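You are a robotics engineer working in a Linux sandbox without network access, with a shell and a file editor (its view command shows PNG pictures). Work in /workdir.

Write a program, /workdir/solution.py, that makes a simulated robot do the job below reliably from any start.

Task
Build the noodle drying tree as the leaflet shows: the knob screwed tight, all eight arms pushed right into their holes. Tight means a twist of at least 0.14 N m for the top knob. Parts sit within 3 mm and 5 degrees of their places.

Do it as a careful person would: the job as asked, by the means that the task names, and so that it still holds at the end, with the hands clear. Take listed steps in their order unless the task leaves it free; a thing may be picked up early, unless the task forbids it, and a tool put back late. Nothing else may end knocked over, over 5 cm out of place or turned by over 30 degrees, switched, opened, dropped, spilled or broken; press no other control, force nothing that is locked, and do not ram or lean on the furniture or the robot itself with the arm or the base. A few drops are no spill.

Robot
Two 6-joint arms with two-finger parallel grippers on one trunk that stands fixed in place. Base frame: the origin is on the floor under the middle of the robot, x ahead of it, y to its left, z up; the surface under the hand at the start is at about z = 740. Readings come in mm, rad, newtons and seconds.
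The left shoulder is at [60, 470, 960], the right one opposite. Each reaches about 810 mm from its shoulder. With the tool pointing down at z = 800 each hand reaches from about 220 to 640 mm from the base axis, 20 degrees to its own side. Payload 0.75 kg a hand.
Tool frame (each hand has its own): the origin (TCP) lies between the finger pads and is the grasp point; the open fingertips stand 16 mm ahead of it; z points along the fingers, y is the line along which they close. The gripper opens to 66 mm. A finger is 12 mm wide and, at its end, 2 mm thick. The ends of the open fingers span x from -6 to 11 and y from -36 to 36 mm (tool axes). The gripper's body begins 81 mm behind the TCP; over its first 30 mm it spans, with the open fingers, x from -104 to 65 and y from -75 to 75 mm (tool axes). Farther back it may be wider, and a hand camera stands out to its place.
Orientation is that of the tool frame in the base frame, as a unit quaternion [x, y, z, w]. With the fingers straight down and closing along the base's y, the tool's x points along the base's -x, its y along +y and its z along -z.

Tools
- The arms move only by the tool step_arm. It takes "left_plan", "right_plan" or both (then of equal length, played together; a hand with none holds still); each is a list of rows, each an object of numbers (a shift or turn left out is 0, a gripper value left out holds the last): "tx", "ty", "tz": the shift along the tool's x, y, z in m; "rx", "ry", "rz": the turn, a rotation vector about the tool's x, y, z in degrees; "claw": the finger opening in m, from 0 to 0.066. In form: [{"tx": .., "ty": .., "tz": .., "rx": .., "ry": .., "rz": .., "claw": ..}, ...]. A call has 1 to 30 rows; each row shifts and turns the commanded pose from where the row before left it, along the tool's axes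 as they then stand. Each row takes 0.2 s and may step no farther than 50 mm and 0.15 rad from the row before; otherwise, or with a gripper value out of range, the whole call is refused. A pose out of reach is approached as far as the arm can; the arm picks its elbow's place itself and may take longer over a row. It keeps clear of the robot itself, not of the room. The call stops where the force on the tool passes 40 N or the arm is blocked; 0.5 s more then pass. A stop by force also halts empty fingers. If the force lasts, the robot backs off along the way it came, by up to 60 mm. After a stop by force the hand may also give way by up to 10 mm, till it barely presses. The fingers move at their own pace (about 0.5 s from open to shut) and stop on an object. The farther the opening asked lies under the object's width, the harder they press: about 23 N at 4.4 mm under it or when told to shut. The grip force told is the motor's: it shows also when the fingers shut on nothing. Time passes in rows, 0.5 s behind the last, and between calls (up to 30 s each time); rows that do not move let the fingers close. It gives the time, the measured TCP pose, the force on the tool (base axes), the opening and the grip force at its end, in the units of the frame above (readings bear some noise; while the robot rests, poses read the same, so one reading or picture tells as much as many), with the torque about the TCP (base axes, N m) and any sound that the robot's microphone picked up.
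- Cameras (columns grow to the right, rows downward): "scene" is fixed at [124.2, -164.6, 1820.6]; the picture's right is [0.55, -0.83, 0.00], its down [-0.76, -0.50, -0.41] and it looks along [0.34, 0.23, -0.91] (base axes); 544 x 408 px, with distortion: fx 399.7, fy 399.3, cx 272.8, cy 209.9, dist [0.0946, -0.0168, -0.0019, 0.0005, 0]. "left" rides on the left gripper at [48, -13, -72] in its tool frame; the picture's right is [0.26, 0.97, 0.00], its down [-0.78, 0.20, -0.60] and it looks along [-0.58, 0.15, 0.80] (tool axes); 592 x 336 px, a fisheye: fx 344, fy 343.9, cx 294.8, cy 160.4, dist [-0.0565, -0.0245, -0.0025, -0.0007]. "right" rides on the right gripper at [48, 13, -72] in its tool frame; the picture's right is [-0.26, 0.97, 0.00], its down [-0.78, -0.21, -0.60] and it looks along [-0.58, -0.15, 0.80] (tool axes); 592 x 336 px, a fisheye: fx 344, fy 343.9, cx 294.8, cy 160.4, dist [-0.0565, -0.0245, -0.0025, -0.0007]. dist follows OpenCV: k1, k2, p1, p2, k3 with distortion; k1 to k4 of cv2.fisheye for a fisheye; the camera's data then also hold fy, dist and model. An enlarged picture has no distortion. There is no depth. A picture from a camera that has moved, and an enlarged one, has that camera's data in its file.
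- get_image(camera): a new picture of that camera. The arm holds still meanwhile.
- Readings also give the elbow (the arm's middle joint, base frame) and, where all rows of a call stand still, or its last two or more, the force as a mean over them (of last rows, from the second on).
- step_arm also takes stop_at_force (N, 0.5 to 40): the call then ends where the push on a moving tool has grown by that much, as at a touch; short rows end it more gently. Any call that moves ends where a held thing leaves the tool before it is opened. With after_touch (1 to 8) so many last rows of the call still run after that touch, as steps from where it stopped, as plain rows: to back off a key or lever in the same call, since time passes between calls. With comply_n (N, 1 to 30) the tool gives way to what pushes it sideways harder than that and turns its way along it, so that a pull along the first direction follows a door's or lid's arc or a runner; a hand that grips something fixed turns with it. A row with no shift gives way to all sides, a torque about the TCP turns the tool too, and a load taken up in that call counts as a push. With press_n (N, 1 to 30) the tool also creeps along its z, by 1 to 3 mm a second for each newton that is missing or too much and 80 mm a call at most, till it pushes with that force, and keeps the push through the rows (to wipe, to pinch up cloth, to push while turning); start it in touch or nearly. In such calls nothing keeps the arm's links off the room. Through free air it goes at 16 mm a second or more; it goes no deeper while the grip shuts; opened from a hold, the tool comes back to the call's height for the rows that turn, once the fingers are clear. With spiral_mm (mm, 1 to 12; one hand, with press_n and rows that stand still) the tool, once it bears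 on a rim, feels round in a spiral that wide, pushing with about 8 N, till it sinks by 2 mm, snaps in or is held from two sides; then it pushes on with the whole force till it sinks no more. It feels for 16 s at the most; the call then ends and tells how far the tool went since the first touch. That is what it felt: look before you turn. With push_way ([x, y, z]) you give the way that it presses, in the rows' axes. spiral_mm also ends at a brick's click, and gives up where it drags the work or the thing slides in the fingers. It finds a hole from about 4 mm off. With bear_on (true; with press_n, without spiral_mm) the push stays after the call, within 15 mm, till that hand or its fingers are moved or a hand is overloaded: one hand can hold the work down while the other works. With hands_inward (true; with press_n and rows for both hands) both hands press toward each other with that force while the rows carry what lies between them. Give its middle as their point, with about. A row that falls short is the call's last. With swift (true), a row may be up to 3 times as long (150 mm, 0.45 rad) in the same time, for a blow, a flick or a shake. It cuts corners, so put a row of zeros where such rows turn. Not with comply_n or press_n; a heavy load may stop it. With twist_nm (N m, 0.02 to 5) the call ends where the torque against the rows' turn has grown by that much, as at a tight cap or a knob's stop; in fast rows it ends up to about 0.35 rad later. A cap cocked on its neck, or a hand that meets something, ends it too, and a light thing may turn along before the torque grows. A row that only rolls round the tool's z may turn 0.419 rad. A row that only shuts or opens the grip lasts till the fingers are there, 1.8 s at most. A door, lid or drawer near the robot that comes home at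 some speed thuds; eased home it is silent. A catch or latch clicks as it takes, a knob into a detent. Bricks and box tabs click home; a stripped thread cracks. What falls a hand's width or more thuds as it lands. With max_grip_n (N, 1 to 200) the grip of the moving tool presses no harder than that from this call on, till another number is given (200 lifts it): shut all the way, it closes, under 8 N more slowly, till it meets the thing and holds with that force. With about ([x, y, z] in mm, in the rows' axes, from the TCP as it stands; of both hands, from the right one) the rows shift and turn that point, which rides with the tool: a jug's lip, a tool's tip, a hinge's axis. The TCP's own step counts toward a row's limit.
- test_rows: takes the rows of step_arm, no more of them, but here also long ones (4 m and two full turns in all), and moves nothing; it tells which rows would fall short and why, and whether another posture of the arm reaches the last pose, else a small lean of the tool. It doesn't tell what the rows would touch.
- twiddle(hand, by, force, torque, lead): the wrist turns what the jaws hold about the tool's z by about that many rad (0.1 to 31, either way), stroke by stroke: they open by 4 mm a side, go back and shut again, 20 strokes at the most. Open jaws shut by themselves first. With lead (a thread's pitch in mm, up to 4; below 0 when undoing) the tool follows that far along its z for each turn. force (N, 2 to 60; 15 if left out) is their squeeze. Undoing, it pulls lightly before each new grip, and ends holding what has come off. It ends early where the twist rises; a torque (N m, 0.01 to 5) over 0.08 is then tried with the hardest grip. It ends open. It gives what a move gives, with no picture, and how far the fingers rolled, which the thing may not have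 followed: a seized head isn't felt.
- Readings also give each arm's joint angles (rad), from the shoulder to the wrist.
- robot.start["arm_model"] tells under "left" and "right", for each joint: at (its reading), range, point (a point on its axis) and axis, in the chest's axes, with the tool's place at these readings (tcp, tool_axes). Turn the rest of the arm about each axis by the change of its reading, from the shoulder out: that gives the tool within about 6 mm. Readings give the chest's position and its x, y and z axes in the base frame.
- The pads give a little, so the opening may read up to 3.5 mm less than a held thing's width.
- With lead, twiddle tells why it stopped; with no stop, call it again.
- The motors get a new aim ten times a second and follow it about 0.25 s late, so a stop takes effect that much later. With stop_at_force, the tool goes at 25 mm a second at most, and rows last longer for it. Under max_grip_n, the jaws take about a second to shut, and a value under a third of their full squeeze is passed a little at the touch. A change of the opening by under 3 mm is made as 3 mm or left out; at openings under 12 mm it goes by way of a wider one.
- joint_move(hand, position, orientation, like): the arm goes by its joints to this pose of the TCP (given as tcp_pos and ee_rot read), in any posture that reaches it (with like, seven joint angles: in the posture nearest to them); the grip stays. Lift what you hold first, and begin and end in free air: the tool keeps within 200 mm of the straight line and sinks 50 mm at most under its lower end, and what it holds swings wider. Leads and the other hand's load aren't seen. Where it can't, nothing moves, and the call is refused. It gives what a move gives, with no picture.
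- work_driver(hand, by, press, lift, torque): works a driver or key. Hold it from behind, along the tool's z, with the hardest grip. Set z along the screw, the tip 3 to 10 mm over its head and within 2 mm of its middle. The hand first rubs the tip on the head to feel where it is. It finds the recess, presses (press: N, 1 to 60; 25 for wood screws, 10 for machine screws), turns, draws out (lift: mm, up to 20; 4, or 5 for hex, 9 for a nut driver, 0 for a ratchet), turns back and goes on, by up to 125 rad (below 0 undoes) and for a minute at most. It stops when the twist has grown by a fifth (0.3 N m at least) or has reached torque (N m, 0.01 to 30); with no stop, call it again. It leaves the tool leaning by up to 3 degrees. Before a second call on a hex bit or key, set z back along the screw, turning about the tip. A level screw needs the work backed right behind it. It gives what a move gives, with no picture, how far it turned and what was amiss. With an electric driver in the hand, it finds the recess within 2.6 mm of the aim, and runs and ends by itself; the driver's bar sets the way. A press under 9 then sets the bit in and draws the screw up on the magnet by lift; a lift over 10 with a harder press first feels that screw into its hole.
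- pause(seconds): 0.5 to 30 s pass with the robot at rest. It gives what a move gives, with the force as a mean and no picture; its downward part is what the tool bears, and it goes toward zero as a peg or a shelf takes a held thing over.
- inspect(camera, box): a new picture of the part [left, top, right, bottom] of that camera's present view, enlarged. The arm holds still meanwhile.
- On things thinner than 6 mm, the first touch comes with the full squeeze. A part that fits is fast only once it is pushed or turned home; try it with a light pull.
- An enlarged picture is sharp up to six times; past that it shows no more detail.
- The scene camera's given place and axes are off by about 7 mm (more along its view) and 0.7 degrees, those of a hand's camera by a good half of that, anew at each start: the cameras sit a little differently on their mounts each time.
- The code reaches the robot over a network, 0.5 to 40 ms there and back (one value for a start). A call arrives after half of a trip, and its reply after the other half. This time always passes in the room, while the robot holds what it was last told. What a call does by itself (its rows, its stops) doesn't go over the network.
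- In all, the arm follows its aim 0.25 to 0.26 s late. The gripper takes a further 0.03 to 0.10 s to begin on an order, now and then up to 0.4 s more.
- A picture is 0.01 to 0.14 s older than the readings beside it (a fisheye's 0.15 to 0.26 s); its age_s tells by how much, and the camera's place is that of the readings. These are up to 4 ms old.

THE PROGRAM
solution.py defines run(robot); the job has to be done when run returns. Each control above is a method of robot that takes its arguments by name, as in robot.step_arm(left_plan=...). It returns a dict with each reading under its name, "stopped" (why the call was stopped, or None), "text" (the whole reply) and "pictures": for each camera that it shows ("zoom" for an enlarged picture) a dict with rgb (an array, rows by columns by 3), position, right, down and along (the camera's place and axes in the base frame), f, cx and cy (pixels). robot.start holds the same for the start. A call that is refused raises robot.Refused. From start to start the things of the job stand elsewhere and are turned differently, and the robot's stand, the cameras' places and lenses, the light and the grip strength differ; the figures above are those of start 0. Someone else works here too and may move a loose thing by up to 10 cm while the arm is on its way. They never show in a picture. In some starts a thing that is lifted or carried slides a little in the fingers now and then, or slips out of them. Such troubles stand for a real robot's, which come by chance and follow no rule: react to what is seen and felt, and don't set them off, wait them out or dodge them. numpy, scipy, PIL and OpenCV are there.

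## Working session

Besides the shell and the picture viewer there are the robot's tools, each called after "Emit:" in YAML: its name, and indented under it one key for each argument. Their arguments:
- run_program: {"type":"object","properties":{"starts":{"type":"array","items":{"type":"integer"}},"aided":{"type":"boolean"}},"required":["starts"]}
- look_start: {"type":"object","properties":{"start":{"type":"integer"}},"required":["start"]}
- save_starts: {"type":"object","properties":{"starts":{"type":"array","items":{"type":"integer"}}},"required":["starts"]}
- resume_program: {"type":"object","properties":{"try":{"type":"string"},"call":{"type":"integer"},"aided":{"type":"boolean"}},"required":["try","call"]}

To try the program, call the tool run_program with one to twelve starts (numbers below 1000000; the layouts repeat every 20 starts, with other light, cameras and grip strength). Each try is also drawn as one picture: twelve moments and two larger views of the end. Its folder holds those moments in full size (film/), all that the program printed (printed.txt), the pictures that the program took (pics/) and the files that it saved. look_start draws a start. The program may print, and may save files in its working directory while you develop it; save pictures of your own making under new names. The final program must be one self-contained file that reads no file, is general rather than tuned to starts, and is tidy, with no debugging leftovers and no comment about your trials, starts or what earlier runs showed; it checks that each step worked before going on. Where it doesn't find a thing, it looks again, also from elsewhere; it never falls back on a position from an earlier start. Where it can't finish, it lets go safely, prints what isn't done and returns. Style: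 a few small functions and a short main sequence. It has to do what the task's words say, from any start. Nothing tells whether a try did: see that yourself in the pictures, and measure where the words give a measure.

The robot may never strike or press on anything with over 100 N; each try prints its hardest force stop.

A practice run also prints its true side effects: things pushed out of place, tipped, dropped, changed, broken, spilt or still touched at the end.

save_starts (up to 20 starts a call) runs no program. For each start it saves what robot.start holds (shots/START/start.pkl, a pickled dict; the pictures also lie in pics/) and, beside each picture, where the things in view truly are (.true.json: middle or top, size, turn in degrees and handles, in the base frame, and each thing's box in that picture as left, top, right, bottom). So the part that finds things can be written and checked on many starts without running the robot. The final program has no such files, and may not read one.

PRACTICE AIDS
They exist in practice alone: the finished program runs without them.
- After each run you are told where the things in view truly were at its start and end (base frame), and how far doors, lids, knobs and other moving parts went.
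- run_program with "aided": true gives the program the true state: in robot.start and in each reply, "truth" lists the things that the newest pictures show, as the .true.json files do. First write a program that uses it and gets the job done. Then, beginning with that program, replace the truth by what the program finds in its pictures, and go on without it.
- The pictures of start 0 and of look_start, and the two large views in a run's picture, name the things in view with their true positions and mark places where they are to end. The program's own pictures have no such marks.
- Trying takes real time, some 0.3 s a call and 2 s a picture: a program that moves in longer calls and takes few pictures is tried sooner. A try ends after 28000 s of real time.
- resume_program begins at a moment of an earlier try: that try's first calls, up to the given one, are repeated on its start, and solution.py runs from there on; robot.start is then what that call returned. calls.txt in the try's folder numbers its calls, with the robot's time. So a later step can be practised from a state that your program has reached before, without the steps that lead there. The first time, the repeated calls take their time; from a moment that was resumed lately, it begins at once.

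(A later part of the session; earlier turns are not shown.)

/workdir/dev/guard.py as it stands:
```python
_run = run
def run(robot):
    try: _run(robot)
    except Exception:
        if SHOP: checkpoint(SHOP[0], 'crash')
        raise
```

```bash
cd /workdir && ls && ls dev src 2>/dev/null && cat dev/build.sh && wc -l src/*
```

```text
bak
dev
pics
runs
shots
solution.py
src
start0
dev:
a0.py
build.sh
cal1.py
cal2.py
d1.py
design.py
dry.py
e1.py
e2.py
e3.py
e4.py
guard.py
hooks.py
lib.py
lib0.py
mont.py
sub.py
t1.py
t2.py
t3.py
t4.py
t5.py
t6.py
v0.py
x1.py
x10.py
x11.py
x12.py
x13.py
x14.py
x2.py
x20.py
x21.py
x22.py
x3.py
x4.py
x5.py
x6.py
x7.py
x7lib.py
x8.py
x9.py
xlib.py
y1.py
z1.py
z2.py

src:
10_geometry.py
20_parts.py
30_vision.py
40_arm.py
50_workshop.py
55_search.py
57_survey.py
60_handle.py
70_build.py
#!/bin/bash
# no argument: the final program; else with hooks and an experiment file
cd /workdir
if [ -z "$1" ]; then cat src/*.py > solution.py; else cat src/*.py dev/hooks.py "$@" dev/guard.py > solution.py; fi
python3 -m py_compile solution.py && rm -rf __pycache__ && wc -l solution.py
  242 src/10_geometry.py
  104 src/20_parts.py
  187 src/30_vision.py
  210 src/40_arm.py
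  216 src/50_workshop.py
  199 src/55_search.py
   78 src/57_survey.py
  248 src/60_handle.py
  314 src/70_build.py
 1798 total
```

```bash
cd /workdir && cat src/10_geometry.py src/20_parts.py
```

```text
"""Builds the noodle drying tree with two arms.

The parts are found by fitting their outlines to the edges in the pictures. The arms
are calibrated on the same outlines. One hand then places each part while the other
hand's camera watches. Units: mm, rad and N, unless a name says degrees.
"""
import heapq
import itertools
from contextlib import suppress
from copy import copy
from functools import cache, cached_property

import cv2
import numpy as np
from scipy.spatial import ConvexHull
from scipy.spatial.transform import Rotation

TABLE = 740.0
UP = np.array([0.0, 0.0, 1.0])
DEG = np.pi / 180


class Trouble(Exception):
    """A step did not work out."""


class Hopeless(Exception):
    """Something cannot be done, however often it is tried."""


# ---------------------------------------------------------------- poses

def turn(v):
    return cv2.Rodrigues(np.asarray(v, float))[0]


def turn_of(R):
    return Rotation.from_matrix(R).as_rotvec()


def yawed(angle):
    return turn([0, 0, angle])


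def pose(p=(0, 0, 0), R=None):
    T = np.eye(4)
    T[:3, 3] = p
    if R is not None:
        T[:3, :3] = R
    return T


def twist(x):
    return pose(x[:3], turn(x[3:6]))


def nudged(T, x):
    """T shifted by x[:3] and turned about its origin by x[3:], in base axes."""
    return pose(T[:3, 3] + x[:3], turn(x[3:6]) @ T[:3, :3])


def slid(T, x):
    """T shifted by x[:2] in the level and turned about the vertical by x[2]."""
    return nudged(T, [x[0], x[1], 0, 0, 0, x[2]])


def lifted(T, height):
    return pose(height * UP) @ T


def gap_to(A, B):
    return np.r_[B[:3, 3] - A[:3, 3], turn_of(B[:3, :3] @ A[:3, :3].T)]


def inv(T):
    return pose(-T[:3, :3].T @ T[:3, 3], T[:3, :3].T)


def apply(T, points):
    return np.asarray(points, float) @ T[:3, :3].T + T[:3, 3]


def norm(v):
    return np.linalg.norm(v, axis=-1)


def unit(v):
    return v / np.linalg.norm(v, axis=-1, keepdims=True)


def bearing(v):
    return np.arctan2(v[1], v[0])


def wrap(angle, period=2 * np.pi):
    return (angle + period / 2) % period - period / 2


def pointing(azimuth, lean):
    """Tool axes with level jaws: fingers down, then raised by lean toward azimuth."""
    return yawed(azimuth) @ turn([0, np.pi - lean, 0])


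def around(point, radius):
    return point + radius * np.r_[np.eye(3), -np.eye(3)]


def backed(T, distance):
    return T @ pose([0, 0, -distance])


def level_span(a, b):
    return norm((a - b)[..., :2])


def aligning(a, b):
    """The least turn that takes direction a to direction b."""
    axis = np.cross(a, b)
    return turn(axis / (norm(axis) + 1e-12) * np.arctan2(norm(axis), a @ b))


# ---------------------------------------------------------------- shapes

class Solid:
    """A convex body, as bounding planes and as points on its surface."""

    def __init__(self, corners):
        self.corners = np.array(corners, float)
        self.hull = ConvexHull(self.corners)
        self.planes = np.unique(self.hull.equations.round(4), axis=0)
        self.middle = self.corners.mean(0)
        self.radius = norm(self.corners - self.middle).max()

    @cached_property
    def skin(self):
        points, step = [], max(5.0, self.radius / 12)
        for a, b, c in self.corners[self.hull.simplices]:
            n = int(max(norm(a - b), norm(b - c), norm(c - a)) / step) + 1
            points += [a + (b - a) * i / n + (c - a) * j / n for i in range(n + 1) for j in range(n + 1 - i)]
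        points = np.vstack([self.corners, points])
        return points[np.unique(np.round(points / step), axis=0, return_index=True)[1]]

    def heights(self, points):
        return points @ self.planes[:, :3].T + self.planes[:, 3]

    def hides(self, eye, points):
        ways, middle = unit(points - eye), self.middle - eye
        if not len(points) or middle @ middle - np.max(ways @ middle, initial=0) ** 2 > self.radius ** 2:
            return np.zeros(len(points), bool)
        a, b = self.heights(points) + 0.1, self.heights(eye) + 0.1
        cut = a / (a - b + 1e-12)
        enters = np.where(a > 0, np.where(b > 0, 2, cut), 0).max(1)
        return enters < np.where((a <= 0) & (b > 0), cut, 1).min(1)


class Shape:
    """Straight edges, rings and round walls that show in pictures, and solids that hide them."""

    def __init__(self, lines=(), rings=(), walls=(), solids=()):
        self.lines, self.rings, self.walls, self.solids = list(lines), list(rings), list(walls), list(solids)

    def __add__(self, other):
        return Shape(self.lines + other.lines, self.rings + other.rings,
                     self.walls + other.walls, self.solids + other.solids)

    def bulk(self):
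        return Shape(solids=self.solids)

    @cached_property
    def corners(self):
        return np.vstack([solid.corners for solid in self.solids])

    @cached_property
    def skin(self):
        return np.vstack([solid.skin for solid in self.solids])

    def outline(self, eye, step):
        """Points on the edges as seen from eye, and the edges' directions there."""
        lines, limbs = list(self.lines), []
        for z0, r0, z1, r1 in self.walls:
            cosine = (r0 - (r0 - r1) / (z1 - z0) * (eye[2] - z0)) / (norm(eye[:2]) + 1e-9)
            limb = np.arccos(np.clip(cosine, -1, 1))
            if limbs and limbs[-1][0] == (z0, r0) and abs(limb - limbs[-1][1]) > 0.01:
                arc = np.linspace(limbs[-1][1], limb, int(abs(limb - limbs[-1][1]) * 8) + 2)
                spans = [[(a, z0, r0), (b, z0, r0)] for a, b in zip(arc, arc[1:])]
            else:
                spans = []
            spans += [[(limb, z0, r0), (limb, z1, r1)]] * int(abs(cosine) < 1)
            lines += [[yawed(bearing(eye) + side * a) @ [r, 0, z] for a, z, r in span] for span in spans for side in (1, -1)]
            limbs.append(((z1, r1), limb))
        points, ways = [np.zeros((0, 3))], [np.zeros((0, 3))]
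        for a, b in np.reshape(np.array(lines, float), (-1, 2, 3)):
            n = int(np.clip(norm(b - a) / step, 1, 250))
            points.append(a + (b - a) * (np.arange(n)[:, None] + 0.5) / n)
            ways.append(np.tile(unit(b - a), (n, 1)))
        for T, r in self.rings:
            a = np.linspace(0, 2 * np.pi, int(np.clip(2 * np.pi * r / step, 10, 250)), endpoint=False)
            points.append(apply(T, np.c_[r * np.cos(a), r * np.sin(a), 0 * a]))
            ways.append(np.c_[-np.sin(a), np.cos(a), 0 * a] @ T[:3, :3].T)
        return np.vstack(points), np.vstack(ways)

    def distance(self, points):
        """How near the points come to the solids; below zero inside, never overrated."""
        least = 40.0
        for solid in self.solids:
            away = points - solid.middle
            near = points[np.einsum('ij,ij->i', away, away) < (solid.radius + max(least, 0)) ** 2]
            if len(near):
                least = min(least, solid.heights(near).max(1).min())
        return least


def box(xs, ys, zs):
    return Shape(solids=[Solid(list(itertools.product(xs, ys, zs)))])


def frame(width, depth, z):
    corners = np.array([[1, 1, 1], [-1, 1, 1], [-1, -1, 1], [1, -1, 1]]) * [width / 2, depth / 2, z]
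    return Shape([(corners[i - 1], corners[i]) for i in range(4)])


def block(width, depth, z0, z1):
    low, high = frame(width, depth, z0), frame(width, depth, z1)
    uprights = Shape([(a[0], b[0]) for a, b in zip(low.lines, high.lines)])
    return low + high + uprights + box((-width / 2, width / 2), (-depth / 2, depth / 2), (z0, z1))


def rings(*levels):
    return Shape(rings=[(pose([0, 0, z]), r) for z, r in levels])


def turned(*profile):
    """A round body from its (z, radius) profile, without rims."""
    a = np.linspace(0, 2 * np.pi, 32, endpoint=False)
    corners = np.vstack([np.c_[r * np.cos(a), r * np.sin(a), z + 0 * a] for z, r in profile])
    return Shape(walls=[p + q for p, q in zip(profile, profile[1:])], solids=[Solid(corners)])


def drum(height, radius):
    profile = (-height / 2, radius), (height / 2, radius)
    return turned(*profile) + rings(*profile)


# ---------------------------------------------------------------- the parts and the hand

def hole_pose(angle):
    """A side hole's mouth in its hub's frame, z pointing out."""
    return pose(R=yawed(angle)) @ pose([30, 0, 0], turn([0, np.pi / 2, 0]))


def hub(first_hole):
    holes = [(backed(hole_pose(first_hole + k * np.pi / 2), 0.05), 5.7) for k in range(4)]
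    return drum(24, 30) + frame(14.4, 14.4, 12) + frame(14.4, 14.4, -12) + Shape(rings=holes)


def sleeve(height):
    return drum(height, 16) + rings((height / 2, 11), (-height / 2, 11))


FIRST_HOLE = {'dark hub': 0.0, 'red hub': np.pi / 4}
KNOB_PROFILE = (-14.5, 9.8), (-3.5, 15.0), (7.5, 15.0), (14.5, 9.0)
SHAPES = {
    'parts board': block(260, 290, -4, 4),
    'dowel board': block(200, 290, -4, 4),
    'base': block(150, 150, -8, 16) + block(146, 146, -16, -8).bulk() + frame(15.8, 15.8, 16),
    'post': block(14, 14, -114.5, 98.5) + turned((98.5, 2.8), (114, 2.8)),
    'long sleeve': sleeve(100),
    'dark hub': hub(FIRST_HOLE['dark hub']),
    'short sleeve': sleeve(40),
    'red hub': hub(FIRST_HOLE['red hub']),
    'washer': drum(9, 20) + rings((4.5, 3.3), (-4.5, 3.3)),
    'knob': turned(*KNOB_PROFILE) + rings(*KNOB_PROFILE, (-14.5, 3.3)),
    'dowel': turned((-70, 3.2), (-67.7, 4.5), (67.7, 4.5), (70, 3.2)) + rings((-70, 3.2), (70, 3.2)),
}
# The post's two cradles and the dowels' two rails stand on their boards.
SHAPES['parts board'] += box((-70, -60), (103, 127), (4, 18)) + box((60, 70), (103, 127), (4, 18))
SHAPES['dowel board'] += box((-47, -39), (-135, 135), (4, 17)) + box((39, 47), (-135, 135), (4, 17))


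def half_length(kind):
    return -SHAPES[kind].corners[:, 2].min()


def finger(side):
    """One finger, y counted from its pad."""
    levels = (16, -1, 10, 2), (-36, -24, 29, 22), (-50, -32, 33, 25), (-58, -28, 28, 25), (-75, -23, 23, 25)
    return Shape(solids=[Solid([(x, side * y, z) for z, x0, x1, thick in levels for x in (x0, x1) for y in (0, thick)])])


def finger_edges(side):
    edges = [(-1.5, 0, 14.8), (-20.5, 5.3, -39.2)], [(-1.5, 0, 14.8), (9.5, 0, 14.8)], [(9.5, 2, 14.8), (15.6, 15.9, -16.9)]
    return Shape([np.array(edge) * [1, side, 1] for edge in edges])


FINGERS = {side: finger(side) for side in (1, -1)}
FINGER_EDGES = {side: finger_edges(side) for side in (1, -1)}
PALM = {side: box((-27, 27), (-76, 76), (-106, -73)) + box((-38, 30), (-32, 32), (-230, -100))
        + box((-104, -42), (-24, 24), (-135, -86)) + box((42, 66), lens_housing, (-88, -66))
        for side, lens_housing in (('left', (-27, -3)), ('right', (3, 27)))}
FOREARM_SHAPE = box((-320, 25), (-35, 35), (-30, 30))


class Thing:
    """A part or board. T is its pose in the base frame, z along its axis; it rides on its carrier.

    One that is not sure has been seen from afar only; one that has entered is started in its seat.
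    """

    def __init__(self, kind, T, sure=True):
        self.kind, self.shape, self.carrier, self.place = kind, SHAPES[kind], None, T
        self.sure, self.entered = sure, False

    @property
    def corners(self):
        return apply(self.T, self.shape.corners)

    @property
    def T(self):
        return self.carrier.T @ self.place if self.carrier else self.place

    @T.setter
    def T(self, T):
        place = inv(self.carrier.T) @ T if self.carrier else T
        self.place = pose(place[:3, 3], turn(turn_of(place[:3, :3])))

    @property
    def at(self):
        return self.T[:3, 3]

    @property
    def axis(self):
        return self.T[:3, 2]

    def ride_on(self, carrier):
        T = self.T
        self.carrier = carrier
        self.T = T

    def level_out(self, within=np.pi):
        """Take the axis to be upright or level, if it is that nearly so."""
        exact = unit(self.axis * (UP if abs(self.axis[2]) > 0.7 else 1 - UP))
        if exact @ self.axis > np.cos(within):
            self.T = pose(self.at, aligning(self.axis, exact) @ self.T[:3, :3])

    def rides_on(self, carrier):
        return self.carrier is carrier or (isinstance(self.carrier, Thing) and self.carrier.rides_on(carrier))
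```

```bash
cd /workdir && cat src/30_vision.py src/40_arm.py
```

```text
# ---------------------------------------------------------------- pictures

LAB_WEIGHTS = np.float32([1, 1.5, 1.5])
# Bevels and glare shift whole edges, so an outline is placed no better than this, however many points it has.
EDGE_BIAS = 0.1


class Lens:
    def __init__(self, picture):
        self.size = np.array(picture['rgb'].shape[1::-1])
        self.f = np.array([picture['f'], picture.get('fy', picture['f'])])
        self.c = np.array([picture['cx'], picture['cy']])
        self.model, self.dist = picture.get('model'), picture.get('dist')
        axes = np.column_stack([picture['right'], picture['down'], picture['along']])
        self.told = pose(picture['position'], Rotation.from_matrix(axes).as_matrix())

    def pixels(self, points):
        """Where points given in the camera's frame show."""
        x = points[..., :2] / np.maximum(points[..., 2:], 1e-3)
        r2, k = np.sum(x * x, -1, keepdims=True) + 1e-12, self.dist
        if self.model == 'fisheye':
            t = np.minimum(np.arctan(np.sqrt(r2)), 1.25)
            x = x * t * np.polyval([k[3], k[2], k[1], k[0], 1], t * t) / np.sqrt(r2)
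        return x * self.f + self.c

    def shows(self, pixels, margin=3):
        return np.all((pixels > margin) & (pixels < self.size - 1 - margin), -1)

    def window(self, points):
        """The box to enlarge for a look at points given in the camera's frame."""
        pixels = self.pixels(points)
        low, high = pixels.min(0), pixels.max(0)
        half = max((high - low).max() / 2, self.size[0] / 12)
        middle = np.clip((low + high) / 2, 12, self.size - 12)
        return [int(v) for v in np.r_[np.maximum(middle - half, 0), np.minimum(middle + half, self.size)]]


class View(Lens):
    """A picture; T is the best guess of its camera's pose, screens are the robot's parts in it."""

    def __init__(self, picture, T=None, screens=()):
        super().__init__(picture)
        self.picture, self.screens = picture, list(screens)
        self.T = self.told if T is None else T

    @cached_property
    def lab(self):
        lab = cv2.cvtColor(self.picture['rgb'].astype(np.float32) / 255, cv2.COLOR_RGB2Lab)
        return cv2.GaussianBlur(lab * LAB_WEIGHTS, (0, 0), 0.8)

    def shrunk(self, factor, hidden=()):
        """A coarser copy, with the shapes at the hidden poses (base frame) as further screens."""
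        size = np.round(self.size / (factor if factor > 1.2 else 1)).astype(int)
        f, c = self.f * size / self.size, (self.c + 0.5) * size / self.size - 0.5
        rgb = cv2.resize(self.picture['rgb'], size, interpolation=cv2.INTER_AREA)
        return View(dict(self.picture, rgb=rgb, f=f[0], fy=f[1], cx=c[0], cy=c[1]), self.T,
                    self.screens + [(shape, inv(self.T) @ T) for shape, T in hidden])

    def pixels_of(self, points):
        return self.pixels(apply(inv(self.T), points))

    @cached_property
    def clear(self):
        """1 where no screen blocks the view, else 0."""
        clear = np.pad(np.ones(self.size[::-1] - 4, np.float32), 2)
        for shape, M in self.screens:
            for solid in shape.solids:
                points = apply(M, solid.skin)
                pixels = self.pixels(points[points[:, 2] > 15])
                if len(pixels):
                    cv2.fillConvexPoly(clear, cv2.convexHull(np.int32(pixels)), 0)
        return clear

    def outline(self, shape, M, others=(), step=4.0):
        """The visible edge points of a shape at M (camera frame), their pixels and normals."""
        eye = inv(M)[:3, 3]
        points, ways = shape.outline(eye, step * max(norm(eye), 70) / self.f[0])
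        seen = apply(M, points)
        keep = (seen[:, 2] > 15) & self.shows(self.pixels(seen))
        for other, N in [(shape, M), *others, *(self.screens if shape.solids else ())]:
            if other.solids and keep.any():
                N = inv(N)
                for solid in other.solids:
                    keep[keep] = ~solid.hides(N[:3, 3], apply(N, seen[keep]))
        pixels = self.pixels(seen[keep])
        along = unit(self.pixels(seen[keep] + 0.1 * ways[keep] @ M[:3, :3].T) - pixels + 1e-9)
        return points[keep], pixels, along[:, ::-1] * [1, -1]

    def edges_near(self, pixels, normals, reach):
        """The four strongest edges across each outline point: their offsets and how sure they are."""
        steps = np.arange(-np.ceil(reach) - 2, np.ceil(reach) + 3)
        line = pixels[:, None] + normals[:, None] * steps[:, None]
        along = normals[:, None, ::-1] * [1, -1]
        profile = sum(cv2.remap(self.lab, np.float32(line + side * along), None, cv2.INTER_LINEAR,
                                borderMode=cv2.BORDER_REPLICATE) for side in (-1.5, 0, 1.5)) / 3
        slope = norm(profile[:, 2:] - profile[:, :-2]) / 2
        a, b, c = slope[:, :-2], slope[:, 1:-1], slope[:, 2:]
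        peaks = np.where((b >= a) & (b > c), b, 0)
        offsets = steps[2:-2] + np.clip(0.5 * (a - c) / np.minimum(a - 2 * b + c, -1e-6), -0.5, 0.5)
        best = np.argsort(-peaks, 1)[:, :4]
        peaks = np.take_along_axis(peaks, best, 1)
        sure = peaks ** 2 / (peaks ** 2 + 1.2 ** 2) * np.sqrt(peaks / (peaks[:, :1] + 1e-6))
        return np.take_along_axis(offsets, best, 1), sure


class Plan:
    """Views laid flat on the level z and averaged: the colours, and the edges by their direction."""

    def __init__(self, views, low, high, z, grain, hidden=()):
        x, y = np.meshgrid(np.arange(low[0], high[0], grain), np.arange(low[1], high[1], grain))
        self.grain, self.points = grain, np.stack([x, y, z + 0 * x], -1)
        self.colours, self.edges, self.cover = 0, 0, 0
        for view in views:
            view = view.shrunk(grain * view.f[0] / norm(self.points.mean((0, 1)) - view.T[:3, 3]), hidden)
            seen = apply(inv(view.T), self.points)
            pixels = np.float32(view.pixels(seen))
            lab = cv2.remap(view.lab, pixels, None, cv2.INTER_LINEAR)
            clear = cv2.erode(cv2.remap(view.clear, pixels, None, cv2.INTER_NEAREST), None) * (seen[..., 2] > 0.5 * norm(seen))
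            weight = np.float32(clear * (view.T[2, 3] - z) ** 2 / norm(seen) ** 3 * 400)
            gx, gy = (cv2.Sobel(lab, cv2.CV_32F, *d) / 8 for d in ((1, 0), (0, 1)))
            xx, xy, yy = ((a * b).sum(2) for a, b in ((gx, gx), (gx, gy), (gy, gy)))
            sure, angle = weight * (xx + yy) / (xx + yy + 6), 0.5 * np.arctan2(2 * xy, xx - yy)
            self.edges += np.array([sure * np.cos(angle - np.float32(k * np.pi / 12)) ** 12 for k in range(12)])
            self.colours += lab * weight[..., None]
            self.cover += weight
        self.colours /= self.cover[..., None] + 1e-6
        self.edges = np.array([cv2.GaussianBlur(edges / (self.cover + 0.1), (0, 0), 0.8) for edges in self.edges])

    def redness(self):
        rgb = cv2.cvtColor(self.colours / LAB_WEIGHTS, cv2.COLOR_Lab2RGB) + 0.02
        return np.log(rgb[..., 0] / rgb[..., 1])

    def reddening(self, most):
        """For 24 directions: how surely the colour grows redder that way, up to a redness of most."""
        gx, gy = (cv2.Sobel(self.redness().clip(max=most), cv2.CV_32F, *d) / 8 for d in ((1, 0), (0, 1)))
        scale = cv2.erode(np.float32(self.cover > 0.05), None) / np.sqrt(gx ** 2 + gy ** 2 + 0.03 ** 2)
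        return np.array([scale * (gx * np.cos(a) + gy * np.sin(a)) for a in np.arange(24) * np.pi / 12])

    def scores(self, edges, points, ways):
        """For each place, how well the edges bear out an outline that is set down there."""
        steps = np.round(points[:, :2] / self.grain).astype(int)
        kinds = np.round(bearing(ways.T) / np.pi * 12 + 6).astype(int) % len(edges)
        rim, (rows, columns) = np.abs(steps).max(), self.cover.shape
        edges = np.pad(edges, [(0, 0), (rim, rim), (rim, rim)])
        return sum(edges[k, v:v + rows, u:u + columns] for k, (u, v) in zip(kinds, steps + rim)) / len(points)


def fit(pairs, model, spread, reaches, x=None):
    """Fit parameters x, each known beforehand to its spread, so that outlines lie on edges.

    pairs holds (view, shape), and model(x) gives each shape's pose in its view's frame.
    Returns x and, for each pair, the share of its outline that found an edge and the outline's length.
    """
    spread = np.asarray(spread, float)
    x = np.zeros(len(spread)) if x is None else np.array(x, float)
    found, count = np.zeros(len(pairs)), np.zeros(len(pairs))
    for reach in reaches:
        poses, seen = model(x), []
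        for i, (view, shape) in enumerate(pairs):
            others = [(s, N) for k, ((v, s), N) in enumerate(zip(pairs, poses)) if v is view and k != i and shape.solids]
            points, pixels, normals = view.outline(shape, poses[i], others)
            if len(points):
                seen.append((i, points, pixels, normals, *view.edges_near(pixels, normals, reach)))
        if not seen:
            break
        offsets, sure = (np.vstack([s[k] for s in seen]) for k in (4, 5))
        slopes = []
        for step in np.diag(spread) * 1e-4:
            moved = model(x + step) if step.max() > 1e-9 else poses
            slopes.append(np.concatenate([
                np.zeros(len(points)) if np.array_equal(moved[i], poses[i])
                else np.sum((pairs[i][0].pixels(apply(moved[i], points)) - pixels) * normals, 1) * 1e4
                for i, points, pixels, normals, _, _ in seen]))
        J, start = np.transpose(slopes), x
        owner = np.concatenate([np.full(len(s[1]), s[0]) for s in seen])
        count = np.bincount(owner, minlength=len(pairs))
        bias = (count * [(EDGE_BIAS * view.f[0] / max(norm(M[:3, 3]), 70)) ** 2 for (view, _), M in zip(pairs, poses)])[owner, None]
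        for width in reach * np.array([0.6, 0.5, 0.4, 0.35, 0.3, 0.3]):
            miss = offsets - (J @ ((x - start) / spread))[:, None]
            likely = sure * np.exp(-0.5 * (miss / width) ** 2)
            weight = likely / (likely.sum(1, keepdims=True) + 0.15) / (2 * width ** 2 + bias)
            x = x + spread * np.linalg.solve((J.T * weight.sum(1)) @ J + np.eye(len(x)),
                                             J.T @ (weight * miss).sum(1) - x / spread)
        found = np.bincount(owner, likely.max(1), len(pairs)) / np.maximum(count, 1)
    return x, found, count


# ---------------------------------------------------------------- the arms

UPPER_ARM, FOREARM, HAND, ELBOW_BEND = 305.8, 300.0, 199.7, 0.1963
TOOL_AXES = turn([0, np.pi / 2, 0])
# How far a joint's command has to lead it against friction, for a falling and a rising angle.
LEAD = np.array([[-0.12, -1.8, -0.78, -0.1, -0.3, -0.15], [0.16, -0.2, -0.1, 0.15, 0.2, 0.15]]) * DEG
JITTER = np.array([0.05, 0.17, 0.12, 0.08, 0.08, 0.1]) * DEG
LEAST_MOVE = np.array([0.04, 0.04, 0.05, 0.15, 0.1, 0.2]) * DEG
ROW_KEYS = 'tx', 'ty', 'tz', 'rx', 'ry', 'rz'
OPEN = 66.0


def strain(q):
    """How awkward a posture is: near full stretch, near a straight wrist, or twisted."""
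    return 0.15 / max(q[2] - 0.2, 0.01) + 0.15 / max(abs(q[4]) - 0.12, 0.01) + 0.15 * (q[3] ** 2 + 0.5 * q[5] ** 2)


class Arm:
    """One arm. Calibration sets the offsets of its joints, its shoulder's mount and its camera's."""

    def __init__(self, robot, side, readings):
        self.robot, self.side, self.readings = robot, side, readings
        self.sign = 1 if side == 'left' else -1
        self.mirror = np.array([self.sign, 1, 1, self.sign, 1, self.sign])
        model = readings['arm_model'][side]
        self.used = [j for j, (low, high) in enumerate(model['range']) if high > low]
        self.limits = np.array(model['range'])[self.used].T
        self.shoulder = np.round(np.add(readings['chest position'], model['point'][1]))
        self.rest = np.array([-0.7 * self.sign, -0.5, 2.2, 0.0, 1.2, 0.0])
        self.offset, self.mount = np.zeros(6), pose(self.shoulder)
        self.picture = readings['pictures'][side]
        self.camera = self.told_camera = inv(self.told) @ Lens(self.picture).told
        self.forget_aim()

    def forget_aim(self):
        """After a stop, the robot goes on from where the arm stands."""
        self.extra_lead = np.zeros((2, 6))
        self.command = self.aim(self.q)

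    def aim(self, q, ways=0):
        """The command that takes each joint to q as it falls (-1) or rises (1), or that holds it there (0)."""
        lead = LEAD * [1, 0.72 + np.sin(q[1] + ELBOW_BEND), 1, 1, 1, 1] + self.extra_lead
        return q - self.offset + lead.mean(0) + ways * (lead[1] - lead[0]) / 2

    def reading(self, name):
        return np.array(self.readings[f'{self.side}_{name}'])

    def angles(self, told):
        """The motors' angles, refined by a told tool pose. The right arm's are mirrored."""
        read = self.reading('joint angles')[self.used] * self.mirror
        fine = min(self.postures(self.mount @ pose(-self.shoulder) @ told), key=lambda q: norm(q - read), default=read)
        return fine if norm(fine - read) < 0.1 else read

    @property
    def told(self):
        return pose(self.reading('tcp_pos'), Rotation.from_quat(self.reading('ee_rot')).as_matrix())

    @property
    def q(self):
        return self.angles(self.told) + self.offset

    @property
    def T(self):
        return self.forward(self.q)

    @property
    def gap(self):
        return float(self.reading('finger_gap'))

    def forearm(self, q):
        """The forearm's pose at the wrist, x along it."""
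        waist, upper = yawed(-q[0]), q[1] + ELBOW_BEND
        axes = waist @ turn([0, q[1] + q[2] - np.pi / 2, 0])
        return self.mount @ pose(UPPER_ARM * waist @ [np.sin(upper), 0, np.cos(upper)] + FOREARM * axes[:, 0], axes)

    def forward(self, q):
        wrist = turn([-q[3], 0, 0]) @ turn([0, q[4], 0]) @ turn([-q[5], 0, 0])
        return self.forearm(q) @ pose(HAND * wrist[:, 0], wrist @ TOOL_AXES)

    def postures(self, T):
        """The two postures that put the tool at T, or none."""
        w = (T[:3, 3] - HAND * T[:3, 2] - self.mount[:3, 3]) @ self.mount[:3, :3]
        span = norm(w)
        if not 120 < span < UPPER_ARM + FOREARM - 3:
            return []
        at_shoulder = np.arccos((UPPER_ARM ** 2 + span ** 2 - FOREARM ** 2) / (2 * UPPER_ARM * span))
        at_elbow = np.arccos((UPPER_ARM ** 2 + FOREARM ** 2 - span ** 2) / (2 * UPPER_ARM * FOREARM))
        q = [-bearing(w), np.arccos(w[2] / span) - at_shoulder - ELBOW_BEND, np.pi - at_elbow + ELBOW_BEND]
        M = self.forearm(q)[:3, :3].T @ T[:3, :3] @ TOOL_AXES.T
        return [np.array(q + [-np.arctan2(s * M[1, 0], -s * M[2, 0]), s * np.arccos(np.clip(M[0, 0], -1, 1)),
                              -np.arctan2(s * M[0, 1], s * M[0, 2])]) for s in (1, -1)]

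    def solve(self, T, near=None):
        """The posture for T within the joints' ranges: the easiest one, or that nearest to near."""
        low, high = self.limits + self.offset + [[0.06], [-0.06]]
        return min((q for q in self.postures(T) if np.all((q > low) & (q < high))),
                   key=lambda q: strain(q) if near is None else norm(q - near), default=None)

    def viewing(self, point, azimuth, dip, distance, roll):
        """The posture in which the camera looks at a point, in that azimuth and that steeply down."""
        along = yawed(azimuth) @ [np.cos(dip), 0, -np.sin(dip)]
        R = turn(roll * along) @ pointing(azimuth, np.pi / 2 - dip) @ aligning(self.camera[:3, 2], UP)
        return self.solve(pose(point - distance * along - R @ self.camera[:3, 3], R))

    def straight(self, q, T, step):
        """The postures on a straight line from posture q to the tool pose T, or None."""
        start, path = self.forward(q), [q]
        gap = gap_to(start, T)
        count = int(max(norm(gap[:3]), 300 * norm(gap[3:])) / step) + 1
        for k in range(1, count + 1):
            path.append(self.solve(nudged(start, gap * k / count), path[-1]))
            if path[-1] is None or abs(path[-1][4]) < 0.1 or np.abs(path[-1] - path[-2]).max() > 0.25 + step / 60:
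                return None
        return path[1:]

    def body(self, q, gap):
        """The arm's shapes and their poses."""
        T = self.forward(q)
        fingers = [(FINGERS[side], T @ pose([0, side * gap / 2, 0])) for side in (1, -1)]
        return fingers + [(PALM[self.side], T), (FOREARM_SHAPE, self.forearm(q))]

    def call(self, name, **options):
        try:
            reply = getattr(self.robot, name)(**options)
        except self.robot.Refused as refusal:
            self.forget_aim()
            raise Trouble(f'the {self.side} arm refused: {refusal}')
        self.readings.update(reply)
        return reply

    def rows_to(self, command):
        before, self.command = self.command, command
        for count in itertools.count(1):
            poses = [self.forward(before + (command - before) * k / count) for k in range(count + 1)]
            steps = [inv(A) @ B for A, B in zip(poses, poses[1:])]
            steps = np.array([np.r_[D[:3, 3] / 1000, turn_of(D[:3, :3]) / DEG] for D in steps])
            if norm(steps[:, :3]).max() < 0.049 and norm(steps[:, 3:]).max() < 8.4:
                return [dict(zip(ROW_KEYS, map(float, step))) for step in steps]

    def play(self, rows, **options):
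        for k in range(0, len(rows), 30):
            reply = self.call('step_arm', **{f'{self.side}_plan': rows[k:k + 30]}, **options)
            if reply['stopped'] or 'out of reach' in reply['text']:
                self.forget_aim()
                raise Trouble(f"the {self.side} arm fell short: {reply['stopped'] or 'out of reach'}")

    def swing(self, q):
        """Go by the joints. This gets past a straight wrist, and ends the drift that relative rows build up."""
        self.extra_lead, like = np.zeros((2, 6)), np.zeros(7)
        self.command = self.aim(q)
        T, like[self.used] = pose(self.shoulder) @ inv(self.mount) @ self.forward(self.command), self.command * self.mirror
        reply = self.call('joint_move', hand=self.side, position=T[:3, 3].tolist(), like=like.tolist(),
                          orientation=Rotation.from_matrix(T[:3, :3]).as_quat().tolist())
        if reply['stopped']:
            self.forget_aim()
            raise Trouble(f"the {self.side} arm fell short: {reply['stopped']}")

    def follow(self, path, learn=0.0):
        """Run through postures, leading each joint by its friction. In free air, learn that lead from the miss."""
        rows, start = [], self.q
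        moving = np.abs(np.array(path) - start).max(0) > LEAST_MOVE
        for before, q in zip([start, *path], path):
            ways = moving * np.sign(q - before)
            for p in [q] if rows else [before, q]:
                rows += self.rows_to(self.aim(p, ways))
        self.play(rows + [{}] * 2)
        self.extra_lead += learn * np.array([ways < 0, ways > 0]) * np.clip(path[-1] - self.q, -0.01, 0.01)

    def glide(self, T, step=12.0):
        path = self.straight(self.q, T, step)
        if path is None:
            raise Trouble(f'out of reach for the {self.side} arm')
        self.follow(path)

    def settle(self, T, tries=6, tip=np.eye(4), along=1.0):
        """Bring the tool to T by short moves. The miss counts at the tip, a pose in the tool's frame; along weighs its z.

        A stiff joint jumps as it starts, so it is held wherever the others can make up for it.
        """
        def miss(q):
            return gap_to(np.eye(4), inv(T @ tip) @ self.forward(q) @ tip) * [1, 1, along, 50, 50, 50]

        for k in range(tries):
            q, options = self.q, []
            J = np.transpose([miss(q + 1e-4 * step) - miss(q) for step in np.eye(6)]) / 1e-4
            for free in itertools.product([1], (0, 1), (0, 1), [1], [1], [1]):
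                change = -np.linalg.solve((J * free).T @ (J * free) + 100 * np.eye(6), (J * free).T @ miss(q))
                options.append((np.hypot(norm(miss(q + change)), np.linalg.norm(J * free * JITTER)), change))
            expected, change = min(options, key=lambda option: option[0])
            if norm(miss(q)) < expected + 0.1 * k:
                break
            self.follow([q + change * share for share in (0.5, 1)], 0.5)

    def relax(self):
        """Aim between the leads, where friction holds the arm still."""
        self.play(self.rows_to(self.aim(self.q)))

    def roll(self, to, step=0.4, **options):
        """Turn the last joint alone. Returns why it was stopped, if it was."""
        count = int(abs(to - self.command[5]) / step) + 1
        rows = [{'rz': float((self.command[5] - to) / count / DEG)}] * count
        stopped = self.call('step_arm', **{f'{self.side}_plan': rows}, **options)['stopped']
        self.command = np.r_[self.command[:5], to]
        if stopped:
            self.forget_aim()
        return stopped

    def set_gap(self, gap):
        self.play([{'claw': float(np.clip(gap, 0, OPEN)) / 1000}, {}])
```

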